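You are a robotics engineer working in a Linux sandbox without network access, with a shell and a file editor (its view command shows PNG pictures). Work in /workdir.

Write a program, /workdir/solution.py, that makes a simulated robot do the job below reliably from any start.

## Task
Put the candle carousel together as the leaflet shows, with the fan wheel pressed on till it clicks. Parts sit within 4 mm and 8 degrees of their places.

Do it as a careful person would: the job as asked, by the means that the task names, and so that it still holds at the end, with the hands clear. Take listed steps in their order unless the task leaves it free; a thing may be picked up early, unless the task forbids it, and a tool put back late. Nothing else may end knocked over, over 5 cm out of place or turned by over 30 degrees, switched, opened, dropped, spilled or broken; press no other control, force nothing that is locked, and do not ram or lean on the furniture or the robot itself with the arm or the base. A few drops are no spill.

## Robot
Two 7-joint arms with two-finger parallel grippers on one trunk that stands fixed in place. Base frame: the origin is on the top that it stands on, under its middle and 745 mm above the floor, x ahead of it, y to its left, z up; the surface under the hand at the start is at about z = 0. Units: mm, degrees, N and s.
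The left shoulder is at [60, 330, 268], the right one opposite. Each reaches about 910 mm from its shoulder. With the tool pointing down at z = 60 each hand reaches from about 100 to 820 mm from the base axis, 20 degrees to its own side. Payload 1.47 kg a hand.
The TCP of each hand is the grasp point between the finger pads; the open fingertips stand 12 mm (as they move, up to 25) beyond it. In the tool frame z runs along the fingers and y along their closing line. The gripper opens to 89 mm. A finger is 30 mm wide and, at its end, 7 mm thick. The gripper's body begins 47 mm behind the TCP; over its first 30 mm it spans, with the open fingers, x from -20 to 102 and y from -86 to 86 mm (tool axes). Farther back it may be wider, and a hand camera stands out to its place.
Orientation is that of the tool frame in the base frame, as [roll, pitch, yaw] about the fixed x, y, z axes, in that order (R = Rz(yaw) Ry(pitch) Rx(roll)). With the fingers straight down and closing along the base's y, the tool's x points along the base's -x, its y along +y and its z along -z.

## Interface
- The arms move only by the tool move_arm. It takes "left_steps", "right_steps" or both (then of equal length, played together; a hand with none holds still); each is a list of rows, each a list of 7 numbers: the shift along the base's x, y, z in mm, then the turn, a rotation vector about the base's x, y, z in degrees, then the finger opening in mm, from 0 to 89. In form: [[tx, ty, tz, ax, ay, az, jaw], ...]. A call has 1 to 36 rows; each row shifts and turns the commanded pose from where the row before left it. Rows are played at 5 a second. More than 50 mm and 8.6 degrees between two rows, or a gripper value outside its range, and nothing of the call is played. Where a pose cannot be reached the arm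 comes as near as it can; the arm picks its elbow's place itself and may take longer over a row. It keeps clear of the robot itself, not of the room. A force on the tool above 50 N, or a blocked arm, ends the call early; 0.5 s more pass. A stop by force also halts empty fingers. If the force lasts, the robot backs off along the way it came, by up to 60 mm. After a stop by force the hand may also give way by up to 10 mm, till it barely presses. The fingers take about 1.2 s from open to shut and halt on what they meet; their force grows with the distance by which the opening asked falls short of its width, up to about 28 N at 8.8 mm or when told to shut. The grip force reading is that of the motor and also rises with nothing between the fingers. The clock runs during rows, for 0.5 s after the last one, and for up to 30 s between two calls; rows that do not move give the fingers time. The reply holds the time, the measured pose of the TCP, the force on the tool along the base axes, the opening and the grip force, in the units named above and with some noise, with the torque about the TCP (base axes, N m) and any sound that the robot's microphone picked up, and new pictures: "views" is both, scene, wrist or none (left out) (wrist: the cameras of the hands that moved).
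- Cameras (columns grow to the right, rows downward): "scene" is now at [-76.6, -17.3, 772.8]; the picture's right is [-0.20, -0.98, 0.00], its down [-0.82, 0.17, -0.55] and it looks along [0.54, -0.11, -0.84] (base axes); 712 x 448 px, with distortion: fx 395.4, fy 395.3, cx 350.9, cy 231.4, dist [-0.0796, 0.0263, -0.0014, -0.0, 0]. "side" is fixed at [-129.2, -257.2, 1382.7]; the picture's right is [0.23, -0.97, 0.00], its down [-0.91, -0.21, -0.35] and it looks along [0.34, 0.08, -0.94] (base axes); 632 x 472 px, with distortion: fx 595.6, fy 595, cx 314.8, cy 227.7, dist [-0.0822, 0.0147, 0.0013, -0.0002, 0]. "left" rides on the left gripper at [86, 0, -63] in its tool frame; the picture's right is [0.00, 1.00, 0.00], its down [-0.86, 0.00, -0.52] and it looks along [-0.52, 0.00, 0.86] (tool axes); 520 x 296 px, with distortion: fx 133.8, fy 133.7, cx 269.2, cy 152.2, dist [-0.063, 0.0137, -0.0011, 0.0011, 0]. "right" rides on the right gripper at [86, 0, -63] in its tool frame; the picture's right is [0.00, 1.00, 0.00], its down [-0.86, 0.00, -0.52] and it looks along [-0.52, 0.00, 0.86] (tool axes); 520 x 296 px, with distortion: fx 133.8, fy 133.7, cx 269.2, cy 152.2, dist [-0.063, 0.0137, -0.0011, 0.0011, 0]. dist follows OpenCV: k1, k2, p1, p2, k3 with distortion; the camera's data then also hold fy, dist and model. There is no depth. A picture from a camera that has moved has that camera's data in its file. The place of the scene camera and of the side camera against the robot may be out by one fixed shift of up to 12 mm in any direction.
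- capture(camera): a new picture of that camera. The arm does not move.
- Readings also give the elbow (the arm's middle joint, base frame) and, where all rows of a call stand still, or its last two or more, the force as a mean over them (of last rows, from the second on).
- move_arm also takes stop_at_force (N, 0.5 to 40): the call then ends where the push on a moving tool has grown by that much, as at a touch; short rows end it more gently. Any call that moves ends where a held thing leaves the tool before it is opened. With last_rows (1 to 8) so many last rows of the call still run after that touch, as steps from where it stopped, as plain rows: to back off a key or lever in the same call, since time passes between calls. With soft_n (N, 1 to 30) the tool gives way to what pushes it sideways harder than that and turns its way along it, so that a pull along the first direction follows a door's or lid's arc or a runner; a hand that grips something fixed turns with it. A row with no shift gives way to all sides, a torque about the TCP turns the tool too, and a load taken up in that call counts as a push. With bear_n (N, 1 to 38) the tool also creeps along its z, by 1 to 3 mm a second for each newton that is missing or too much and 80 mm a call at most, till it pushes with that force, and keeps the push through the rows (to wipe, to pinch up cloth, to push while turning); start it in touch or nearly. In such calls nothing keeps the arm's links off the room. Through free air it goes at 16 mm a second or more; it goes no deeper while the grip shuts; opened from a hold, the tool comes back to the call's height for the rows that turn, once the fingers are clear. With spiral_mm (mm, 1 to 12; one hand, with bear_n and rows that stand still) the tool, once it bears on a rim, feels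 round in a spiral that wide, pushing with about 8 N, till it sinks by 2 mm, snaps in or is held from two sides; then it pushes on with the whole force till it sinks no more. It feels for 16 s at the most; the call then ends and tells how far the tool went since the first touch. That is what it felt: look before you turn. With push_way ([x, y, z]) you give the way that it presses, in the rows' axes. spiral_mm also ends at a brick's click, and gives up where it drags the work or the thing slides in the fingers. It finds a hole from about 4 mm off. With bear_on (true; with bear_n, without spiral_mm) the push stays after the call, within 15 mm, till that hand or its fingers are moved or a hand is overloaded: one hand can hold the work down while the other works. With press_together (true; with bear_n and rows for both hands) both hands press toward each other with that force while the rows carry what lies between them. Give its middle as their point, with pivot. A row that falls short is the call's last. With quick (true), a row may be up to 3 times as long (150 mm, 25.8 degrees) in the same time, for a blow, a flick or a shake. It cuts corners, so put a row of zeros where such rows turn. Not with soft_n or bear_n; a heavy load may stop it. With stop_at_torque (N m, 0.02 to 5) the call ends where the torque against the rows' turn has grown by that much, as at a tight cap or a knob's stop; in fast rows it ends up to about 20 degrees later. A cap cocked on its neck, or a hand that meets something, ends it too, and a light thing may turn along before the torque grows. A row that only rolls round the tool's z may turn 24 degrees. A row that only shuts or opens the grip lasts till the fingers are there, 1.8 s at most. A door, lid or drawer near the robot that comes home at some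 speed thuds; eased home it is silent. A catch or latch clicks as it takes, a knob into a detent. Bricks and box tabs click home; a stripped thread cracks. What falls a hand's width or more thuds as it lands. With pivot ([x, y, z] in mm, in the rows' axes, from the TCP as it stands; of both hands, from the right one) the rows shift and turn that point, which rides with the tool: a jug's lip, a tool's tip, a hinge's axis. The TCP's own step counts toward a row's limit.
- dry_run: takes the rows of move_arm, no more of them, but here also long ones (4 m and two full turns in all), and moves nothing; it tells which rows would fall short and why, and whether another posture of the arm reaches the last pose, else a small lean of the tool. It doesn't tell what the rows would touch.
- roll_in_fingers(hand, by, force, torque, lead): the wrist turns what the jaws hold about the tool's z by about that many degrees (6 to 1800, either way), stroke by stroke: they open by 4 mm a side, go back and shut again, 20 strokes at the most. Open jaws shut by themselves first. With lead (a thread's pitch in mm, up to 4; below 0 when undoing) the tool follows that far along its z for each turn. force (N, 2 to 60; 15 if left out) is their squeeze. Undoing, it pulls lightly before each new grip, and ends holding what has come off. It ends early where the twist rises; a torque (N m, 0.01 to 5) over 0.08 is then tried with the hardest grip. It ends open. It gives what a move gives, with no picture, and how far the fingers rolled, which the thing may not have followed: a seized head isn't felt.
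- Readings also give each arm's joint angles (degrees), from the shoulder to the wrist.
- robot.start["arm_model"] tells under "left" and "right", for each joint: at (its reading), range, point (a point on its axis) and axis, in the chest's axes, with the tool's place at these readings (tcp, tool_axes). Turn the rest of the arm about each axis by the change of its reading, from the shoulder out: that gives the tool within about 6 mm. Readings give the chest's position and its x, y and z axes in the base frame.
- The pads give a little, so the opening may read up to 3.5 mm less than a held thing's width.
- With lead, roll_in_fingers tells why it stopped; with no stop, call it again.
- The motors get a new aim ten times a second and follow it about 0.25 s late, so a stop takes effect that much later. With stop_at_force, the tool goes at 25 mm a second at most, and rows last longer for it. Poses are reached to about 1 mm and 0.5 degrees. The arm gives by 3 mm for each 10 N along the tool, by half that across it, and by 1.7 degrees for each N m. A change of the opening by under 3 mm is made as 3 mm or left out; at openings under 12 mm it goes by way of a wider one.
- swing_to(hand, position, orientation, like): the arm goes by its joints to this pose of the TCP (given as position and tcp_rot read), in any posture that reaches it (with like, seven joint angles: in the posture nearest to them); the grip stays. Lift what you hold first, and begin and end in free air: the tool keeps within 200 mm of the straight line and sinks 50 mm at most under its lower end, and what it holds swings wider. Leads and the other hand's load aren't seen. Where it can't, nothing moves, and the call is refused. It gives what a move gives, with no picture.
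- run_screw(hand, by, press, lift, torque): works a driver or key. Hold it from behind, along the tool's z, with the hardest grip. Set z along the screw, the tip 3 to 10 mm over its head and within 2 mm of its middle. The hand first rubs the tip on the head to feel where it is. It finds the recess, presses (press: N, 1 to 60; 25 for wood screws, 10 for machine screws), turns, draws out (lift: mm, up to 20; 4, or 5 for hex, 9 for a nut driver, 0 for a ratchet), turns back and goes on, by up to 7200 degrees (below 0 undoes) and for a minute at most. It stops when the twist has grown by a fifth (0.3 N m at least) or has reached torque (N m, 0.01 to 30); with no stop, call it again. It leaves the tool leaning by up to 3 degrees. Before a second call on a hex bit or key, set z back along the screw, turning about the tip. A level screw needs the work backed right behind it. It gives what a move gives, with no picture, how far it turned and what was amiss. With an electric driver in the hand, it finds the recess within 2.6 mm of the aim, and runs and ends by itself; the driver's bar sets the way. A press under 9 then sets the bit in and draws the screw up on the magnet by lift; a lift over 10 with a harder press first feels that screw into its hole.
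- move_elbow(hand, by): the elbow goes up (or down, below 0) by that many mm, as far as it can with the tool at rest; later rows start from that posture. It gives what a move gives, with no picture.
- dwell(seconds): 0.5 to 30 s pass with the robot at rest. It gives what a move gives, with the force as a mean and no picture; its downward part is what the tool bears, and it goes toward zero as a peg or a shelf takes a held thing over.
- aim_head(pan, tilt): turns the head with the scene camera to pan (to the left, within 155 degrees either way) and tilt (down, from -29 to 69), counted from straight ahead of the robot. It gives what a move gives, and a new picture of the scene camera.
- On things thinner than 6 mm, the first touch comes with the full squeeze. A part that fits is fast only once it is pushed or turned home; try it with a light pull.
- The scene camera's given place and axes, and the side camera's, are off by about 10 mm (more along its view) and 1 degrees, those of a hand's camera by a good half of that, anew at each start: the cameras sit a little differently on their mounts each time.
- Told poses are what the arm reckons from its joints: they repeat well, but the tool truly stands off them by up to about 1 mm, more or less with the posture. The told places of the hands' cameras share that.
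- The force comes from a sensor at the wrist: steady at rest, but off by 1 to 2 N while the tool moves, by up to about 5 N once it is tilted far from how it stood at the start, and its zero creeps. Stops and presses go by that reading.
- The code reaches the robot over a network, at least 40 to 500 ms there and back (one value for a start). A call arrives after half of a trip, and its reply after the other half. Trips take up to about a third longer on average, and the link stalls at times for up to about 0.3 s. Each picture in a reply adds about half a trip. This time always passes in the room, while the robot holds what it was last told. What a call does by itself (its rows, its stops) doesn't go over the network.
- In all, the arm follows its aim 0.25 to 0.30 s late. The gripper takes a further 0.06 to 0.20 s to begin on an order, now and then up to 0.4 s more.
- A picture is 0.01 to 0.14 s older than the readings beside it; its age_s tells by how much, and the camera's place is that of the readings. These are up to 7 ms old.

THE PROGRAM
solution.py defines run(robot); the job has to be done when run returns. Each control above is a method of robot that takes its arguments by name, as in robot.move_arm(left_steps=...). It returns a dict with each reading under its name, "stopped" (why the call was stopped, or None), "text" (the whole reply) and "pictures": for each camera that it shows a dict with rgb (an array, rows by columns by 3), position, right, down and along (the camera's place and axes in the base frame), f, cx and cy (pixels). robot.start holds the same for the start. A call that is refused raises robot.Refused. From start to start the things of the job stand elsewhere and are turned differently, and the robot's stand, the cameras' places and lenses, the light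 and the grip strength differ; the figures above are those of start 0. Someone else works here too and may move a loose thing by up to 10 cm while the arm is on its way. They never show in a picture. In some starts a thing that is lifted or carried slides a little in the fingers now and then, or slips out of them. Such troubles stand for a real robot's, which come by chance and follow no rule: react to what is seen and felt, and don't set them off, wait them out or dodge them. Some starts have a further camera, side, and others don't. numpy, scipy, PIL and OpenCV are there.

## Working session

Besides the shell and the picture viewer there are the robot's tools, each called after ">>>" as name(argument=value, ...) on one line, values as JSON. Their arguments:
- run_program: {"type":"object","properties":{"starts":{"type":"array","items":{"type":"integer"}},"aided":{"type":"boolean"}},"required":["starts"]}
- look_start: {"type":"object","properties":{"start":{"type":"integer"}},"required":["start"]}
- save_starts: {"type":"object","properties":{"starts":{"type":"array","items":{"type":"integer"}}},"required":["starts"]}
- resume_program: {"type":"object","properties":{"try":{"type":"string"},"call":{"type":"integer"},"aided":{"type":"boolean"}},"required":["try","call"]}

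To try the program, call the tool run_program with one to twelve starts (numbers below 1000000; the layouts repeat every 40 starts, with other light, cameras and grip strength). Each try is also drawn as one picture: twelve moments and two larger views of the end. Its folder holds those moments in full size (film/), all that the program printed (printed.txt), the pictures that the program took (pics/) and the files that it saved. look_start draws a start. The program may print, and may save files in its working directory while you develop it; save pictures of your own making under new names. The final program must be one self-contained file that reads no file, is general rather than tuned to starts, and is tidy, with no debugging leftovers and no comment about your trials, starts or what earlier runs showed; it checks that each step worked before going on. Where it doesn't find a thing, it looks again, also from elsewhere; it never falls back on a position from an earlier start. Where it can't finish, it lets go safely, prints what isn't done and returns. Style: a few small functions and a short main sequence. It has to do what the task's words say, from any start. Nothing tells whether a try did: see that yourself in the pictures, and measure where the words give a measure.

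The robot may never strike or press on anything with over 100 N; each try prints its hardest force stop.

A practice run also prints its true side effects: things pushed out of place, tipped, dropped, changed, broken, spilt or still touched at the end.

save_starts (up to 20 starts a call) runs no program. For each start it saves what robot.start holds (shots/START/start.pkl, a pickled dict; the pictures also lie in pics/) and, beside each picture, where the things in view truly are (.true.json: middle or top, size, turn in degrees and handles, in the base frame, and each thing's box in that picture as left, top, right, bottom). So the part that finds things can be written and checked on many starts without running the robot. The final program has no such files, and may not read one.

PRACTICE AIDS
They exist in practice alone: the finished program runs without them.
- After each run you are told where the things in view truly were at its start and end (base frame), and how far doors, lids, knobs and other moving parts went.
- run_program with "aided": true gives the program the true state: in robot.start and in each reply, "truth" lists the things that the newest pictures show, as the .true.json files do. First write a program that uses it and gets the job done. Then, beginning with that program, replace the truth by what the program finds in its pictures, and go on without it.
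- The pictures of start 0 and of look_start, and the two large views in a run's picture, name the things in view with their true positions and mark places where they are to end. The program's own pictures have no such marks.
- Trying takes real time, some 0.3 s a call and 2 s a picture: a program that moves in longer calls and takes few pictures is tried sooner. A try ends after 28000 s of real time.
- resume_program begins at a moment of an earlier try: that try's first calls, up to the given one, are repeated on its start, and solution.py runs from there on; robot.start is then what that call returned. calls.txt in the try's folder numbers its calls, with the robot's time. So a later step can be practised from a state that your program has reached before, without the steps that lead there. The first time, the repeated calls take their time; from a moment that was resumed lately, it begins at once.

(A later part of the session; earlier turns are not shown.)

```bash
cd /workdir; cat src/p3_arm.py src/p4_cell.py
```

```text
# ---------------------------------------------------------------- arms

LINK_RADIUS = 60
BALL = LINK_RADIUS * unit(CHANCE.normal(size=(60, 3)))


class Arm:
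    """One arm: its readings, its kinematics and its plain moves."""

    def __init__(self, robot, side):
        self.robot, self.side = robot, side
        self.sign = 1 if side == 'left' else -1
        model = robot.start['arm_model'][side]
        chest = np.eye(4)
        chest[:3] = np.c_[np.transpose(robot.start['chest axes']), robot.start['chest position']]
        self.zero = np.array(model['at'], float)
        self.limits = np.array(model['range'], float).T
        self.limits[0, [1, 5]] = -80, 5  # The elbow stays high and the wrist never flips.
        self.pivots = placed(chest, np.array(model['point'], float))
        self.axes = unit(np.array(model['axis'], float) @ chest[:3, :3].T)
        self.flange = np.eye(4)
        self.flange[:3] = np.c_[np.transpose(model['tool_axes']), model['tcp']]
        self.flange = chest @ self.flange
        self.mount_error = np.eye(4)
        self.table_colour = self.wall = self.other = self.held = self.grip = None
        self.jaw, self.clicks, self.setbacks = 89., 0, []
        self.read(robot.start)
        self.goal = self.tool

    def read(self, reply, aim=np.eye(4)):
        """Take in a reply. The hand's aim is steadier than its reading, so moves start from it where the two agree."""
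        self.tool = pose(reply[self.side + '_position'])
        self.tool[:3, :3] = Rotation.from_euler('xyz', reply[self.side + '_tcp_rot'], degrees=True).as_matrix()
        self.aim = aim if length(step_between(aim, self.tool)) < 1.3 and not reply['stopped'] else self.tool
        self.force = np.array(reply[self.side + '_wrist_force'], float)
        self.width = reply[self.side + '_gripper_width']
        self.joints = np.array(reply[self.side + '_joint angles'], float)
        self.clicks += any(sound in reply['text'].partition('heard')[2] for sound in ('snap', 'click'))
        if self.held:
            self.held.pose = self.tool @ inverse(self.grip.tool)
            if self.width < max(self.grip.width - 5, self.grip.width / 3) or 'left the tool' in str(reply['stopped']):
                part, self.held = self.held, None
                part.pose = raised(part.pose, -part.points()[:, 2].min())
                raise Trouble(f'the {part.kind} slipped out')
        return reply

    def hold(self, part, where):
        """Take note that the hand holds a part, which has this pose now."""
        self.held, part.pose = part, where
        self.grip = self.grip._replace(tool=inverse(where) @ self.tool)

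    def chain(self, joints):
        """Tool poses, joint places and joint axes for a stack of joint angles."""
        frame, places, axes = np.tile(np.eye(4), (len(joints), 1, 1)), [], []
        turns = pose(rotvec=(joints - self.zero).T[..., None] * self.axes[:, None])
        for pivot, axis, joint in zip(self.pivots, self.axes, turns):
            places.append(placed(frame, pivot[None])[:, 0])
            axes.append(frame[:, :3, :3] @ axis)
            frame = frame @ shifted(joint, pivot - joint[:, :3, :3] @ pivot)
        return frame @ self.flange, np.stack(places, 1), np.stack(axes, 1)

    def spine(self, joints):
        """Points along the middle of the links, from the elbow to the wrist."""
        tools, places, axes = self.chain(joints)
        elbow, wrist, along = places[:, 3], places[:, 4], axes[:, 4]
        bend = wrist + ((elbow - wrist) * along).sum(1, keepdims=True) * along
        housing = elbow - 45 * axes[:, 3], elbow + 45 * axes[:, 3]
        return np.stack([places[:, 2], *housing, *np.linspace(bend, wrist, 9), backed(tools, 235)[:, :3, 3]], 1)

    def marks(self, joints):
        """Points along the upper arm, and points on the hand, for a stack of joint angles."""
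        tools, places, _ = self.chain(joints)
        upper = np.linspace(places[:, 0], places[:, 2], 5, axis=1)
        hand = placed(tools, np.array([(0, 0, 0), (0, 0, -120), (0, 0, -235), (75, 0, -80)]))
        return np.concatenate([upper, upper[:, :1] - 80 * UP], 1), np.concatenate([hand, places[:, 4:5]], 1)

    def hand(self):
        return Thing('hand', self.tool, shape=hand_shape(round(self.width)))

    def body(self, joints):
        """Points all over the arm in this posture; as it stands, with its load."""
        if joints is self.joints:
            load = [thing.points() for thing in (self.hand(), self.held) if thing]
        else:
            load = [placed(self.chain(joints[None])[0][0], hand_shape(89).skin)]
        spine = self.spine(joints[None])[0]
        spine = np.r_[spine, np.linspace(self.pivots[0], spine[0], 6)]
        return np.concatenate([*(spine[:, None] + BALL), *load])

    def follow(self, goals, joints, rounds=25):
        """Joint angles for the goals, from these on, and how strained each posture is. The elbow shuns the wall."""
        weights = np.array([1, 1, 1, 5, 5, 5, .2])
        for _ in range(rounds):
            tools, places, axes = self.chain(joints)
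            beyond = (self.sign * (places[:, 2, 1:2] - self.wall) + LINK_RADIUS + 50).clip(0)
            error = np.c_[step_between(tools, goals), -self.sign * beyond] * weights
            levers = np.radians(np.cross(axes, tools[:, None, :3, 3] - places))
            elbow = np.radians(np.cross(axes, places[:, 2:3] - places))[..., 1] * (np.arange(7) < 2) * (beyond > 0)
            jacobian = np.dstack([levers, axes, elbow]) * weights
            tight = joints - np.clip(joints, self.limits[0] + 25, self.limits[1] - 25)
            stiffness = .2 + (tight / 15) ** 2
            pull = jacobian @ error[..., None] - (stiffness * tight / 3 + .1 * joints * (np.arange(7) == 2))[..., None]
            change = np.linalg.solve(jacobian @ np.swapaxes(jacobian, 1, 2) + stiffness[..., None] * np.eye(7), pull)[..., 0]
            change *= 25 / np.maximum(25, abs(change).max(1, keepdims=True))
            joints = np.clip(joints + change, self.limits[0] + 6, self.limits[1] - 6)
        wrist = (abs(joints[:, 4]) - 80).clip(0) / 4 + (45 - joints[:, 5]).clip(0) + abs(joints[:, 6]) / 50
        strain = length(tight) + .5 * abs(joints[:, 2]) + wrist
        return joints, np.where(length(error[:, :6]) < 4, strain, np.inf)

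    def reach(self, goals):
        """The least strained elbow-up posture for each goal, and its strain."""
        heading = bearing(backed(goals, 150)[:, :3, 3] - self.pivots[0])
        twist = (bearing(goals[:, :3, 1]) - heading + 270) % 360 - 180
        seeds = np.array([[0, -10, 0, 120, roll, bend, 0] for roll, bend in ((0, 60), (70, 55), (-70, 55))])
        seeds = seeds[:, None] + self.sign * (np.outer(-heading, np.eye(7)[0]) + np.outer(.9 * twist, np.eye(7)[6]))
        joints, strain = self.follow(np.tile(goals, (3, 1, 1)), seeds.reshape(-1, 7))
        best = strain.reshape(3, -1).argmin(0) * len(goals) + np.arange(len(goals))
        return joints[best], strain[best]

    def play(self, steps, **options):
        rows = [[*map(float, step), float(self.jaw)] for step in steps]
        reply = self.robot.move_arm(**{self.side + '_steps': rows}, **options)
        return self.read(reply, functools.reduce(nudged, np.array(steps), self.aim))

    def glide(self, goal, pace=35, **options):
        """Move along a straight line. Returns why the move was stopped, if it was."""
        step = step_between(self.aim, goal)
        count = int(max(length(step[:3]) / pace, length(step[3:]) / 8)) + 1
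        for first in range(0, count, 36):
            stopped = self.play([step / count] * min(36, count - first), **options)['stopped']
            if stopped:
                return stopped
        return None

    def approach(self, goal):
        """Move slowly to a pose close by that has to be reached."""
        for _ in range(2):
            if not self.glide(goal, pace=12) and apart(self.tool, goal) < 1.3:
                return
        if apart(self.tool, goal) > 2.5:
            raise Trouble(f'the {self.side} hand did not get to its place')

    def arrived(self, goal, stopped):
        if stopped:
            raise Trouble(f'the {self.side} hand was held up: {stopped}')
        return length(step_between(self.tool, goal)) < 5

    def cross(self, goal):
        """Move along a straight line that is taken to be free. Returns whether the robot went all the way."""
        return self.arrived(goal, length(step_between(self.tool, goal)) > 3 and self.glide(goal))

    def swing(self, joints):
        """Move by the joints, in short stretches so that the way is the planned one. Returns whether that worked."""
        for posture in np.linspace(self.joints, joints, int(abs(joints - self.joints)[:6].max() / 50) + 2)[1:]:
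            way = self.chain(np.linspace(self.joints, posture, int(abs(posture - self.joints).sum() / 16) + 2))[0]
            angles = Rotation.from_matrix((way[-1] @ turn('x', .02))[:3, :3]).as_euler('xyz', degrees=True)
            try:
                reply = self.robot.swing_to(hand=self.side, position=way[-1, :3, 3].tolist(),
                                            orientation=angles.tolist(), like=posture.tolist())
                arrived = self.arrived(way[-1], self.read(reply, way[-1])['stopped'])
            except self.robot.Refused:
                arrived = all(map(self.cross, way[1:]))
            if not arrived:
                return False
        return True

    def rest(self, **options):
        return self.play(np.zeros((2, 6)), **options)

    def set_jaw(self, jaw):
        if jaw != self.jaw:
            self.jaw = jaw
            self.play(np.zeros((3, 6)))

    def picture(self):
        return Picture(self.rest(views='wrist')['pictures'][self.side], self)


# ---------------------------------------------------------------- the cell, and moving about in it

class Cell:
    """The two arms and what is known of the things around them."""

    def __init__(self, robot):
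        self.robot = robot
        self.arms = left, right = Arm(robot, 'left'), Arm(robot, 'right')
        left.other, right.other = right, left
        self.fixed, self.built, self.loose = [Thing('robot', np.eye(4))], [], []
        self.table = None
        self.set_walls(670, 490, -660)

    def set_walls(self, far, left, right):
        self.low, self.high = np.array([-900., right, -6]), np.array([far, left, 2000.])
        self.arms[0].wall, self.arms[1].wall = left, right

    def things(self, but=None):
        held = [arm.held for arm in self.arms if arm.held]
        return [thing for thing in self.fixed + self.built + self.loose if thing is not but and thing not in held]

    def middle(self):
        return (self.low[1] + self.high[1]) / 2

    def part(self, kind):
        return next(thing for thing in self.built + self.fixed if thing.kind == kind)

    def holder(self):
        return next((arm for arm in self.arms if arm.held), None)

    def nearer_arm(self, point):
        return self.arms[int(point[1] < self.middle())]

    def parking(self, arm):
        tool = pose((270, self.middle() + arm.sign * min(430, self.high[1] - self.middle() - 140), 400)) @ pointing_down(0)
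        return tool, arm.reach(tool[None])[0][0]

    def room(self, arm, but=None, parked=True):
        """The room for an arm, with the other arm parked or else as it stands."""
        posture = self.parking(arm.other)[1] if parked else arm.other.joints
        points = np.concatenate([arm.other.body(posture)] + [thing.points() for thing in self.things(but)])
        return Room(points, self.low, self.high, posture)

    def views(self, pictures, but=None):
        """The pictures, with all else that is known to be in them."""
        things = self.things(but) + [arm.held for arm in self.arms if arm.held not in (None, but)]
        return [View(picture, things + [picture.arm.other.hand()], self.table) for picture in pictures]


class Room:
    """Points to keep clear of, within walls, and the other arm's posture. Gaps count up to FAR."""
    FAR = 35
    BERTH = 175  # The robot lets no hand come nearer than this to the middle of the other upper arm.

    def __init__(self, points, low=-np.inf, high=np.inf, posture=None):
        self.columns, self.low, self.high, self.posture = np.ascontiguousarray(points.T, np.float32), low, high, posture
        self.tree = cKDTree(points, balanced_tree=False)

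    def wall_gap(self, points):
        return np.minimum(points - self.low, self.high - points).min((-1, -2))

    def gap(self, points, radius=0):
        nearest = self.tree.query(points, distance_upper_bound=self.FAR + radius)[0].min(-1)
        return np.minimum(np.minimum(nearest, self.wall_gap(points)) - radius, self.FAR)

    def hand_gap(self, tools, jaw):
        boxes, corners = hand_boxes(jaw), placed(tools, hand_corners(jaw))
        gaps = np.minimum(self.wall_gap(corners), self.FAR)
        points = within(self.columns, corners, self.FAR)
        middles, halves = np.float32([boxes.mean(2).T, np.ptp(boxes, axis=2).T / 2])[..., None]
        for k in np.flatnonzero(gaps > 0):
            tool = np.float32(tools[k, :3])
            near = within(tool[:, :3].T @ (points - tool[:, 3:]), np.swapaxes(boxes, 1, 2), gaps[k])
            beyond = np.maximum(abs(near[:, None] - middles) - halves, 0) ** 2
            gaps[k] = np.sqrt(sum(beyond).min(initial=gaps[k] ** 2))
        return gaps

    def link_gap(self, arm, joints):
        pairs = zip(arm.marks(joints), arm.other.marks(self.posture[None])[::-1])
        berths = [length(own[:, :, None] - others).min((1, 2)) - self.BERTH for own, others in pairs]
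        return np.min([self.gap(arm.spine(joints), LINK_RADIUS), *berths], 0)

    def arm_gap(self, arm, tools, joints):
        return np.minimum(self.hand_gap(tools, arm.width), self.link_gap(arm, joints))

    def load_gap(self, arm, tools):
        """The gap of the hand together with what it holds."""
        gaps = self.hand_gap(tools, arm.width)
        if arm.held:
            gaps = np.minimum(gaps, self.gap(placed(tools @ inverse(arm.grip.tool), arm.held.shape.skin[::5])))
        return gaps


def within(columns, corners, margin):
    """Of some points, given as columns, those inside the box around the corners."""
    corners = np.float32(corners).reshape(-1, 3, 1)
    return columns.compress(((columns > corners.min(0) - margin) & (columns < corners.max(0) + margin)).all(0), 1)


def lowest(arm, tool):
    """The height of the lowest point of the hand and its load."""
    points = hand_corners(arm.width)
    if arm.held:
        points = np.r_[points, local(arm.grip.tool, arm.held.shape.corners)]
    return placed(tool, points)[:, 2].min()


class Router:
    """Finds an arm's way to a goal: a straight move into the open, one or more swings, and a straight move in."""

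    def __init__(self, cell, arm, goal, joints):
        self.arm, self.room, self.ends = arm, cell.room(arm, parked=False), ((arm.tool, arm.joints), (goal, joints))
        self.link_margin = min(*self.room.link_gap(arm, np.array([arm.joints, joints])) - 8, 10)
        self.inside = np.array([320, cell.middle() + 150 * arm.sign, 0])

    def way_out(self, end, posture, level, pull):
        """A pose in the open, at least this high, that a free straight line joins with the given one; and its posture."""
        arm, room = self.arm, self.room
        margin = min(room.load_gap(arm, end[None])[0] - 2, 8)
        for aside in np.r_[np.outer((0, -70, -150), end[:3, 2]), ring(80, 0, range(0, 360, 60))[:, :3, 3]]:
            top = shifted(end, aside + pull * (self.inside - end[:3, 3] * FLAT))
            top = raised(top, max(0, level - lowest(arm, top)))
            leg = np.linspace(end, top, int(apart(end, top) / 12) + 2)
            if room.load_gap(arm, top[None])[0] > 25 and all(room.load_gap(arm, tool[None])[0] > margin for tool in leg):
                joints, strain = arm.follow(top[None], posture[None], 12)
                if np.isfinite(strain[0]) and room.link_gap(arm, np.linspace(posture, joints[0], 4)).min() > self.link_margin:
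                    return top, joints[0]
        return None

    def can_swing(self, first, last):
        distance = apart(*self.arm.chain(np.array([first, last]))[0])
        swing = np.linspace(first, last, int(max(distance / 25, abs(last - first).max() / 10)) + 2)
        return (self.room.link_gap(self.arm, swing).min() > self.link_margin
                and self.room.load_gap(self.arm, self.arm.chain(swing)[0]).min() > 25)

    def roundabout(self, exits, entries):
        """The way with the fewest swings through some random postures in the open."""
        places = self.inside + CHANCE.uniform((-190, -300, 220), (220, 300, 560), (70, 3))
        joints, strain = self.arm.reach(pose(places) @ pointing_down(*CHANCE.uniform((-110, -20), (110, 20), (70, 2)).T))
        stops, ways = joints[strain < 20], [(top, [posture]) for top, posture in exits]
        for top, postures in ways:
            for _, last in entries:
                if self.can_swing(postures[-1], last):
                    return top, postures[1:] + [last]
            reached = np.array([self.can_swing(postures[-1], stop) for stop in stops], bool)
            ways += [(top, postures + [stop]) for stop in stops[reached]]
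            stops = stops[~reached]
        return None

    def way(self, detour):
        """The pose that ends the first straight move and the postures to swing to, as low and direct as can be."""
        exits, entries = [], []
        for level, pull in itertools.product(range(100, 400, 55), (0, .3, .6)[detour:]):
            out, back = (self.way_out(end, posture, level, pull) for end, posture in self.ends)
            if out and back and self.can_swing(out[1], back[1]):
                return out[0], [back[1]]
            exits += [out] * bool(out)
            entries += [back] * bool(back)
        return entries and self.roundabout(exits[::-2], entries[::-4])


def travel(cell, arm, goal, joints):
    """Bring a hand to a pose without touching anything. Where the robot balks, a wider way is tried."""
    arm.goal, joints = goal, arm.follow(goal[None], joints[None], 12)[0][0]
    for detour in range(3):
        way = Router(cell, arm, goal, joints).way(detour)
        if way and not (arm.cross(way[0]) and all(map(arm.swing, way[1]))):
            continue
        if way and arm.cross(goal):
            return
        break
    raise NoWay(f'no free way for the {arm.side} hand')


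def park(cell, arm):
    """Take an arm out of the way. If the other arm hems it in, that one goes first."""
    tool, joints = cell.parking(arm)
    if apart(arm.tool, tool) > 20:
        try:
            travel(cell, arm, tool, joints)
        except NoWay:
            travel(cell, arm.other, *cell.parking(arm.other))
            travel(cell, arm, tool, joints)


def unfold(cell, arm):
    """From the start to the parking place, by rows: the wrist unwinds and the elbow comes up."""
    arm.glide(shifted(arm.tool, (-40, 0, 360 - arm.tool[2, 3])))
    unwound = arm.chain(arm.joints[None] * [1, 1, 1, 1, 1, 1, .2])[0][0]
    arm.glide(shifted(unwound, cell.parking(arm)[0][:3, 3] - unwound[:3, 3]))
    arm.read(cell.robot.move_elbow(hand=arm.side, by=150))


def go(cell, arm, goal, joints=None):
    """Travel to a pose, with the other arm out of the way."""
    park(cell, arm.other)
    travel(cell, arm, goal, arm.reach(goal[None])[0][0] if joints is None else joints)
```

```bash
cd /workdir; cat src/p5_grips.py src/p6_look.py
```

```text
# ---------------------------------------------------------------- steps and grips

# The leaflet's steps: the part, the part that its seats are reckoned from, those seats, and how deep it goes in.
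Step = collections.namedtuple('Step', 'kind parent seats depth')
STEPS = [
    Step('turntable', 'base', ring(0, 4.5, [60]), 13.5),
    Step('fir', 'turntable', ring(FIGURE_RING, DISC_TOP - 8, [240]), 8),
    Step('snowman', 'turntable', ring(FIGURE_RING, DISC_TOP - 8, [0]), 8),
    Step('bell', 'turntable', ring(FIGURE_RING, DISC_TOP - 8, [120]), 8),
    Step('post', 'base', ring(POST_RING, 4.5, [0, 120, 240]), 13.5),
    Step('crown', 'base', ring(0, 128, [0]), 45.5),
    Step('candle', 'base', ring(CANDLE_RING, 4, [60, 180, 300]), 15),
    Step('wheel', 'crown', ring(0, 50, [30]), 10.5),
    Step('vane', 'wheel', ring(VANE_RING, -10, range(0, 360, 60)), 10),
    Step('finial', 'wheel', ring(0, -9, [0]), 9),
]
SPINNING = 'turntable', 'fir', 'snowman', 'bell', 'wheel', 'vane', 'finial'
FOLDS = {'turntable': 3, 'crown': 3, 'wheel': 6, 'vane': 1}


def symmetries(kind):
    return turn('z', np.arange(0, 360, 360 / FOLDS.get(kind, 24)))


def pinch(point, width, depth, cost=0, rolls=(0,), yaws=(0,), play=200):
    """A place to pinch a part: the width there, how far the tips go past it, and the tilt that costs 1."""
    return [(pose(point, (roll, 0, 0)) @ turn('z', yaw), width, depth, cost, play) for roll in rolls for yaw in yaws]


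PINCHES = {
    'turntable': pinch((0, 0, 125), 8, 17, yaws=(0, 30, 60, 90), play=20) + pinch((0, 0, 55), 14, 12, 2, yaws=(0, 60)),
    'fir': pinch((0, 0, 31), 21.6, 9) + pinch((0, 0, 44), 16, 9, 1) + pinch((0, 0, 14.5), 26, 9, 1),
    'snowman': pinch((0, 0, 38), 18, 9) + pinch((0, 0, 19), 25, 9, 1),
    'bell': pinch((0, 0, 27), 19, 9) + pinch((0, 0, 10), 26, 9, 1) + pinch((0, 0, 46), 6.6, 6, 2),
    'post': pinch((0, 0, 106), 18, 11) + pinch((0, 0, 70), 16.4, 9, .5) + pinch((0, 0, 35), 17, 9, 1),
    'crown': (pinch((40, 0, -5), 24, 3, yaws=[180], play=15) + pinch((40, 0, -5), 24, 3, .5, play=15)),
    'candle': pinch((0, 0, 56), 14, 9) + pinch((0, 0, 20), 14, 9, 1),
    'wheel': pinch((0, 0, -7), 60, 7, yaws=[30], play=10) + pinch((0, 0, -20), 24, 4, 1, rolls=[180], play=20),
    'vane': (pinch((22, 0, 16), 10, 3.5, yaws=[180], play=15) + pinch((22, 0, 16), 10, 3.5, 1.5, play=15)
             + pinch((85, 0, 16), 2, -3, 2, (-60, 120), (0, 180), 20) + pinch((47, 0, 16), 13.5, 5, 2, (-90, 90), (0, 180), 15)
             + pinch((-5, 0, 16), 10, 6, 2, [180], (0, 180), 20) + pinch((26, 0, 16), 12, 5, 3, (-90, 90), (0, 180), 15)
             + pinch((26, 0, 16), 15, 6, 4, (-135, -45, 45, 135), (0, 180), 10)),
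    'finial': pinch((0, 0, 32), 17, 8) + pinch((0, 0, 11), 15.6, 8, 1),
}

# A grip: the tool's pose in the part's frame, and how far back the fingers are clear of the part.
Grip = collections.namedtuple('Grip', 'cost tool width standoff')
Choice = collections.namedtuple('Choice', 'cost grip frame joints')
TAKING, LEAVING = 14, 9  # How much wider than a part the fingers open.
PUSHING = 50  # The opening at which one finger pushes a part.
HOVER, LIFT = 18, 45  # How far over its seat a part is measured, and how far it is lifted at first.


@functools.lru_cache(None)
def grips(kind):
    """All the ways to hold a part in which only the pads touch it."""
    shape, found = SHAPES[kind], []
    room = Room(shape.skin[::2])
    for (frame, width, depth, cost, play), tilt in itertools.product(PINCHES[kind], range(-120, 121, 10)):
        for side, short in itertools.product((0, -5, 5, -10, 10), (0, 1.3, 2.6, 4)) if abs(tilt) <= 2 * play else ():
            tool = frame @ pointing_down(0, tilt) @ pose((side, 0, depth - short - tip_reach(width)))
            if room.hand_gap(tool[None], width + TAKING)[0] > 2 and room.hand_gap(tool[None], width + 3)[0] > 0:
                standoff = 55 - local(tool, shape.corners)[:, 2].min()
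                found.append(Grip(cost + (tilt / play) ** 2 + (side / 10) ** 2 + (short / 3.5) ** 2, tool, width, standoff))
    return found


class Station:
    """The poses, of which any will do, in which an arm is to take or leave a part."""

    def __init__(self, arm, room, frames, spare, rise, dislike=lambda tools: 0):
        self.arm, self.room, self.frames, self.spare, self.rise, self.dislike = arm, room, frames, spare, rise, dislike

    def rough(self, grip):
        """The least that each pose can cost: by the tool's tilt, and endless where the hand meets the table."""
        tools = self.frames @ grip.tool
        corners = np.r_[hand_corners(grip.width), hand_corners(grip.width + self.spare)]
        clear = (tools[:, 2, :3] @ corners.T).min(1) + tools[:, 2, 3] > .5
        shyness = 3 * sum(likeness(tools, setback, 120) for setback in self.arm.setbacks)
        return np.where(clear, (angle(tools[:, :3, 2], -UP) / 45) ** 2 + self.dislike(tools) + shyness, np.inf)

    def rate(self, grip):
        """The cost of each pose, with the way in and the way out, and the posture for it."""
        costs, tools = self.rough(grip), self.frames @ grip.tool
        costs[np.argsort(costs)[36:]] = np.inf
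        ways = [tools, backed(tools, grip.standoff), raised(tools, self.rise), backed(tools, 18), raised(tools, self.rise / 2)]
        gaps, joints = np.where(np.isfinite(costs), Room.FAR, 0.), np.zeros((len(tools), 7))
        for way, jaw in [(tools, grip.width)] + [(way, grip.width + self.spare) for way in ways]:
            if (free := gaps > 1).any():
                gaps[free] = np.minimum(gaps[free], self.room.hand_gap(way[free], jaw))
        if (free := gaps > 1).any():
            joints[free] = self.arm.reach(tools[free])[0]
            postures, strain = self.arm.follow(np.concatenate([way[free] for way in ways[:3]]), np.tile(joints[free], (3, 1)), 10)
            costs[free] += strain.reshape(3, -1).max(0) / 20
            gaps[free] = np.minimum(gaps[free], self.room.link_gap(self.arm, postures).reshape(3, -1).min(0) - 5)
        return np.where(gaps > 1, costs + ((8 - gaps).clip(0) / 4) ** 2 + (Room.FAR - gaps) / 100, np.inf), joints

    def best(self, grip):
        costs, joints = self.rate(grip)
        return Choice(costs.min(), grip, self.frames[costs.argmin()], joints[costs.argmin()])


def cheapest(kind, *stations, enough=4, limit=25):
    """Grips that suit all the stations, the cheapest first, each as its choice at the first station."""
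    bounds = np.array([grip.cost + sum(np.min(station.rough(grip)) for station in stations) for grip in grips(kind)])
    tools, found = np.array([grip.tool for grip in grips(kind)]), []
    for _ in range(200):
        index = bounds.argmin()
        if bounds[index] > limit or len(found) >= enough and min(each.cost for each in found) < bounds[index] + len(found) / enough:
            break
        grip = grips(kind)[index]
        choice = stations[0].best(grip)
        cost = grip.cost + choice.cost
        for station in stations[1:]:
            cost += station.best(grip).cost if np.isfinite(cost) else 0
        found += [choice._replace(cost=cost)] * bool(np.isfinite(cost))
        bounds += min(1.5, (cost - bounds[index]).clip(0) / 3) * likeness(tools, grip.tool, 12)
        bounds[index] = np.inf
    return sorted(found, key=lambda choice: choice.cost)


class Relay:
    """The ways in which an arm can take a part from the other hand and then seat it."""

    def __init__(self, cell, arm, step):
        self.turns = symmetries(step.kind)
        self.choices = cheapest(step.kind, seat_station(cell, arm, step), enough=20)

    def rough(self, given):
        tips = [placed(grip.tool, np.array([[0, 0, 15]]))[0] for grip in [given] + [each.grip for each in self.choices[:1]]]
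        return max(0, 35 - length(tips[0] - tips[-1])) / 10

    def best(self, given):
        """The best grip beside the given one, with those turns of the part that keep the hands apart."""
        hands = np.concatenate([hand_shape(round(given.width + spare)).skin for spare in (0, LEAVING)])
        room, best = Room(placed(given.tool, hands[hands[:, 2] > -130])), Choice(np.inf, None, None, None)
        for choice in self.choices:
            if choice.cost < best.cost:
                tools, gaps = self.turns @ choice.grip.tool, np.full(len(self.turns), 9.)
                for back, spare in ((0, 0), (0, TAKING), (25, TAKING)):
                    if (free := gaps > 2.5).any():
                        gaps[free] = np.minimum(gaps[free], room.hand_gap(backed(tools[free], back), choice.grip.width + spare))
                cost = choice.cost + ((9 - gaps.max()) / 3) ** 2
                if gaps.max() > 2.5 and cost < best.cost:
                    best = choice._replace(cost=cost, frame=self.turns[gaps > max(2.5, gaps.max() - 1)])
        return best


def free_seats(cell, step):
    seats = [seat for parent in cell.built if parent.kind == step.parent for seat in parent.pose @ step.seats]
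    return [seat for seat in seats if not any(thing.kind == step.kind and apart(thing.pose, seat) < 12 for thing in cell.built)]


def seats_under(cell, part):
    """The free seats that a part is seen to sit in: one or none."""
    step, middle = next(step for step in STEPS if step.kind == part.kind), pose(part.shape.middle)

    def holds(seat):
        errors = step_between(seat @ symmetries(step.kind) @ middle, part.pose @ middle)
        return ((length(errors[:, :3]) < 3.5) & (length(errors[:, 3:5]) < 6) & (abs(errors[:, 5]) < 8)).any()

    return [seat for seat in free_seats(cell, step) if part.sure > .15 and holds(seat)]


def seat_station(cell, arm, step, but=None):
    """Where to leave a part. It is best held near its peg, with the camera outside the carousel and low down."""
    axis = cell.part('base').pose[:2, 3]
    frames = np.concatenate([seat @ symmetries(step.kind) for seat in free_seats(cell, step)])

    def dislike(tools):
        outside = length(tools[:, :2, 3] + EYE[0] * tools[:, :2, 0] - axis) - length(tools[:, :2, 3] - axis)
        lever = length(tools[:, :2, 3] + 15 * tools[:, :2, 2] - frames[:, :2, 3])
        return 1.5 * (tools[:, 2, 0] + .3).clip(0) + (EYE[0] - outside) / 400 + (lever - 50).clip(0)

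    return Station(arm, cell.room(arm, but), frames, LEAVING, step.depth + HOVER, dislike)


def pick_station(cell, arm, part):
    """Where to take a part. A vane may be taken a little askew: the fingers roll it as they shut."""
    frames, askew = part.pose @ symmetries(part.kind), 0
    if part.kind == 'vane':
        rolls = np.array([0, -12, 12, -24, 24])
        frames, askew = part.pose @ pose((0, 0, 16)) @ turn('x', rolls) @ pose((0, 0, -16)), (rolls / 15) ** 2
    elif part.kind == 'crown':
        frames = np.r_[frames, frames @ pose((0, 0, -10), (180, 0, 0))]
    elif part.kind not in FOLDS:
        frames = frames @ turn('z', bearing(part.pose[2]))
    return Station(arm, cell.room(arm, part), frames, TAKING, LIFT, lambda tools: askew)


def plan_pick(cell, part, step):
    """The grip and the arm for a part: one that also seats it, else one for passing it on, else any."""
    sources = [pick_station(cell, arm, part) for arm in cell.arms if arm.sign * (part.middle()[1] - cell.middle()) > -260]
    sequels = [(0, lambda arm: [seat_station(cell, arm, step, part)]), (3, lambda arm: [Relay(cell, arm.other, step)]), (12, lambda arm: [])]
    plans = []
    for extra, sequel in sequels:
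        for source in sources:
            limit = min([25] + [cost for cost, _, _ in plans]) - extra
            if limit > 4 * bool(extra):
                choices = cheapest(part.kind, source, *sequel(source.arm), limit=limit)
                plans += [(choice.cost + extra, choice, source.arm) for choice in choices]
    if not plans:
        raise Trouble(f'there is no room to grip the {part.kind}')
    return min(plans, key=lambda plan: plan[0])[1:]


# ---------------------------------------------------------------- looking

def overview(cell, jitter=0):
    """Pictures of the whole table from above."""
    half = cell.high[1] - cell.middle()
    height = max([250] + [thing.points()[:, 2].max() + 80 for thing in cell.built])
    pictures = []
    for arm in cell.arms:
        for x, y in ((260, .1), (440, .1), (440, .41), (260, .41), (260, .72), (440, .72)):
            tool = pose((x, cell.middle() + arm.sign * y * half, height)) @ pointing_down(-90 * arm.sign)
            try:
                go(cell, arm, nudged(tool, jitter * CHANCE.uniform(-1, 1, 6) * [60, 20, 0, 0, 0, 50]))
                arm.set_jaw(89)
                pictures.append(arm.picture())
            except Trouble as trouble:
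                print('A view is left out:', trouble)
    return pictures


def calibrate(cell, arm, base, pictures):
    """Find out how a hand camera truly sits, from close pictures of the base. Returns the base."""
    pictures = [picture for picture in pictures if picture.arm is arm]
    for x, y, z, yaw, tilt in ((0, 0, 105, -100, 0), (0, 0, 105, -40, 0), (0, 0, 105, 50, 0), (-40, 60, 135, -50, 25)):
        above = pose((*base.pose[:2, 3] + [x, arm.sign * y], 230)) @ pointing_down(arm.sign * yaw, tilt)
        go(cell, arm, above)
        arm.glide(raised(above, z - 230), pace=5, stop_at_force=5)
        pictures.append(arm.picture())
        arm.glide(above)
    views = cell.views(pictures, base)
    where, _ = fit(base.shape, base.pose, views, (16, 12, 8, 6), UPRIGHT / [3, 3, 1, 1, 1, 3000], calibrate=True)
    where = examine('base', where, views).pose
    return Thing('base', *fit(base.shape, where, views, (4, 3, 3, 2, 2, 1.5, 1.5, 1.5), UPRIGHT, calibrate=True))


def find_furniture(cell, kind, pictures):
    views = cell.views(pictures)
    poses = search(kind, views, (100, cell.low[1], 0), (*cell.high[:2], 30))
    return max((examine(kind, where, views) for where in poses[:2]), key=lambda thing: thing.sure)


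def find_parts(cell, pictures):
    """Find all the parts that are not yet in their places. Those by the base come first, before the carousel overhangs them."""
    kinds = collections.Counter(KIT) - collections.Counter(thing.kind for thing in cell.built)
    low, high = (20, cell.low[1], 0), (*cell.high[:2], 140)
    cell.loose = find(kinds.elements(), pictures, cell.fixed + cell.built, cell.table, low, high)
    cell.loose.sort(key=lambda part: length(part.middle() - cell.part('base').middle()))


def survey(cell):
    """Get to know the table, the cameras, the furniture and the parts."""
    for arm in cell.arms:
        unfold(cell, arm)
    for attempt in range(3):
        pictures = overview(cell, jitter=bool(attempt))
        cell.table = find_table(pictures)
        base = find_furniture(cell, 'base', pictures)
        bases = [calibrate(cell, arm, base, pictures) for arm in cell.arms]
        if min(each.sure for each in bases) > .3 and apart(bases[0].pose, bases[1].pose) < 5:
            break
    else:
        raise Trouble('the base is not found')
    cell.table = find_table(pictures)
    cell.set_walls(*np.sort(cell.table[:, :2], 0)[2], np.sort(cell.table[:, 1])[1])
    cell.built.append(bases[0])
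    for kind in ('rack', 'tray', 'leaflet'):
        cell.fixed.append(find_furniture(cell, kind, pictures))
    cell.fixed.append(Thing('stand', cell.fixed[-1].pose))
    find_parts(cell, pictures)


def vantages(arm, room, spots, distance, liked):
    """Poses for a close look at some spots: the tools, their postures, their costs and their directions from there."""
    middle = (spots.min(0) + spots.max(0)) / 2
    yaw, tilt, far = np.array(list(itertools.product(range(0, 360, 20), (liked, liked + 20, liked + 40), (1, 1.35, 1.9)))).T
    tools = pose(middle) @ pointing_down(yaw + CHANCE.uniform(0, 20), tilt) @ pose(np.outer(far * distance, (.276, 0, -.961)) - EYE)
    eyes = placed(tools, EYE[None])
    rays = spots + unit(eyes - spots) * np.arange(12, 140, 4)[:, None, None, None]
    hidden = (room.tree.query(rays, distance_upper_bound=3)[0] < 3).any(0).mean(1)
    joints, strain = arm.reach(tools)
    folded = (-45 - joints[:, 1]).clip(0) + (joints[:, 3] - 160).clip(0)  # A folded arm swings its elbow out by itself.
    costs = 3 * far + 6 * hidden + (tilt - liked) / 40 + strain / 20 + folded / 5
    return tools, joints, np.where(room.arm_gap(arm, tools, joints) > 20, costs, np.inf), unit(eyes[:, 0] - middle)


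def visit(cell, arm, tools, joints, costs):
    """Travel to the cheapest of these poses that there is a way to. Returns its number, or None."""
    for best in np.argsort(costs)[:min(5, np.isfinite(costs).sum())]:
        try:
            travel(cell, arm, tools[best], joints[best])
            return best
        except NoWay:
            continue
    return None


def close_ups(cell, part, count=2):
    """Pictures of a part from nearby and from different sides."""
    arm = cell.nearer_arm(part.middle())
    park(cell, arm.other)
    tools, joints, costs, sides = vantages(arm, cell.room(arm), CHANCE.choice(part.points(), 30), 1.2 * part.shape.radius + 105, -30)
    pictures = []
    while len(pictures) < count and (best := visit(cell, arm, tools, joints, costs)) is not None:
        pictures.append(arm.picture())
        costs = costs + 6 * (1 - angle(sides, sides[best]) / 70).clip(0)
    if not pictures:
        raise Trouble(f'there is no room to look at the {part.kind}')
    return pictures


def watchers(cell, arm, mouth, seated):
    """Bring the other hand's camera beside a seat, out of the way of the work. Returns the arms that see the seat."""
    points = arm.held.points()
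    spots = [CHANCE.choice(points[points[:, 2] < points[:, 2].min() + height], 12) for height in (15, 45)]
    spots = np.concatenate([*spots, mouth + CHANCE.normal((0, 0, 3), (3, 3, 0), (12, 3))])
    tools, joints, costs, sides = vantages(arm.other, cell.room(arm.other, parked=False), spots, 150, -45)
    for tool in (seated, backed(seated, arm.grip.standoff)):
        swept = Room(arm.body(arm.joints) + (tool - arm.tool)[:3, 3], posture=arm.joints)
        costs[swept.arm_gap(arm.other, tools, joints) < 18] = np.inf
    placed_well = visit(cell, arm.other, tools, joints, costs - 4 * abs(sides @ arm.tool[:3, 1])) is not None
    return [arm, arm.other] if placed_well else [arm]


def levelled(part, views):
    """The part set upright, if the views agree with that."""
    if angle(part.pose[:3, 2], UP) < 15:
        upright = nudged(part.pose @ pose(part.shape.middle), np.r_[0, 0, 0, np.degrees(np.cross(part.pose[:3, 2], UP))])
        where, score = fit(part.shape, upright @ pose(-part.shape.middle), views, (2, 1.5, 1.5), (30, 30, 30, .01, .01, 30))
        if score > fit(part.shape, part.pose, views, (1.5,))[1] - .04:
            part.pose = where
    return part


def look_closer(cell, part):
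    """Measure a loose part from close by, or find it round about. Returns None if it is not there."""
    for _ in range(3):
        pictures, aim = close_ups(cell, part), part.middle()
        cell.loose.remove(part)
        views, kinds = cell.views(pictures), wanted(cell, part.kind)
        offers = [levelled(examine(kind, part.pose, views), views) for kind in kinds]
        if seats_under(cell, offers[0]):
            cell.loose.append(offers[0])
            return offers[0]
        if max(offer.sure for offer in offers) < .55:
            low, high = np.maximum(aim * FLAT - 140, (20, cell.low[1], 0)), np.minimum(aim + (140, 140, 80), cell.high)
            offers += [levelled(offer, views) for offer in find(kinds, pictures, cell.things(), cell.table, low, high)]
        part = max(offers, key=lambda offer: offer.sure)
        if part.sure < .35:
            return None
        cell.loose.append(part)
        if length(part.middle() - aim) < 25:
            return part
    return None


def wanted(cell, kind):
    """This kind, and the one that may be taken for it while that is still loose."""
    return [kind] + [twin for twin in TWINS if kind in TWINS and twin != kind and all(thing.kind != twin for thing in cell.built)]


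def locate(cell, kind):
    """A loose part of this kind, well measured. Looks over the table again if none is where it was."""
    for attempt in range(3):
        if attempt:
            find_parts(cell, overview(cell, jitter=1))
        for part in [thing for each in wanted(cell, kind) for thing in cell.loose if thing.kind == each]:
            part = look_closer(cell, part)
            if part and part.kind == kind:
                return part
    raise Trouble(f'no {kind} is to be seen')


def move_carousel(cell, reference, measured):
    """Shift all that is built with one of its parts, and turn what turns with that part."""
    step = step_between(reference.pose, measured)
    about = pose(reference.pose[:3, 3])
    for thing in cell.built:
        spin = step[5] * ((thing.kind in SPINNING) == (reference.kind in SPINNING))
        thing.pose = shifted(about @ turn('z', spin) @ inverse(about) @ thing.pose, step[:3] * FLAT)


def track(cell, kind, pictures):
    """Measure where the carousel stands and how it is turned, by one of its parts."""
    reference = cell.part(kind)
    views = cell.views(pictures, reference)
    spins = np.array([0, -10, 10, -22, 22, -45, 45] if kind in SPINNING else [0])
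    fits = [fit(reference.shape, reference.pose @ turn('z', spin), views, (6, 4, 3, 2, 2, 1.5), UPRIGHT / [6, 6, 1, 1, 1, 6]) for spin in spins]
    where, score = fits[np.argmax([score for _, score in fits] - abs(spins) / 2000)]
    if score > .25:
        move_carousel(cell, reference, where)
    elif kind != 'base':
        track(cell, 'base', pictures)
    else:
        centre = reference.pose[:3, 3]
        base = examine('base', search('base', views, centre - (200, 200, 0), centre + (200, 200, 30))[0], views)
        if base.sure > .4:
            choices = base.pose @ turn('z', [0, 120, 240])
            move_carousel(cell, reference, choices[angle(choices[:, :3, 0], reference.pose[:3, 0]).argmin()])


def register(cell, picture, thing, spot):
    """Correct a picture's place, so that it shows a thing round a spot just where it is taken to be. Returns how well it does."""
    where, score = fit(thing.shape, thing.pose, cell.views([picture], thing), (3, 2, 1.5, 1.5), (2, 2, .01, .01, .01, .01), near=spot)
    picture.told, picture.tool = shifted([picture.told, picture.tool], thing.pose[:3, 3] - where[:3, 3])
    return score


def measure_held(cell, arm, pictures):
    """Measure how the part sits in the fingers. Only a second camera can tell whether it has slid or tipped."""
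    part, axes = arm.held, arm.tool[:3, :3]
    views = [view for view in cell.views(pictures, part) if view.outline(part.shape, part.pose)]
    if len(views) < 2:
        slips, slack = [part.pose], (.5, 1, .1, .1, .1, .1)
    else:
        pad, slack = arm.tool @ pose((0, 0, 15)), (3, 2, 3, .7, 2, .7)
        tips = pad @ turn('y', [0, -7, 7, -15, 15, -28, 28]) @ inverse(pad)
        slips = [tip @ raised(part.pose, -slide) for slide in (0, 5, 10) for tip in tips]
    if views:
        poses = np.array([fit(part.shape, slip, views, (4, 3, 2, 2, 1.5), slack, axes)[0] for slip in slips])
        scores = np.array([[fit(part.shape, where, [view], (1.5,))[1] for view in views] for where in poses])
        merits = scores.mean(1) + .15 * contrast(views, poses, part.shape.probes(300, 8))
        best = np.argmax(merits + .06 * (np.arange(len(poses)) == 0))
        if scores[best].max() > .2:
            arm.hold(part, poses[best])
```

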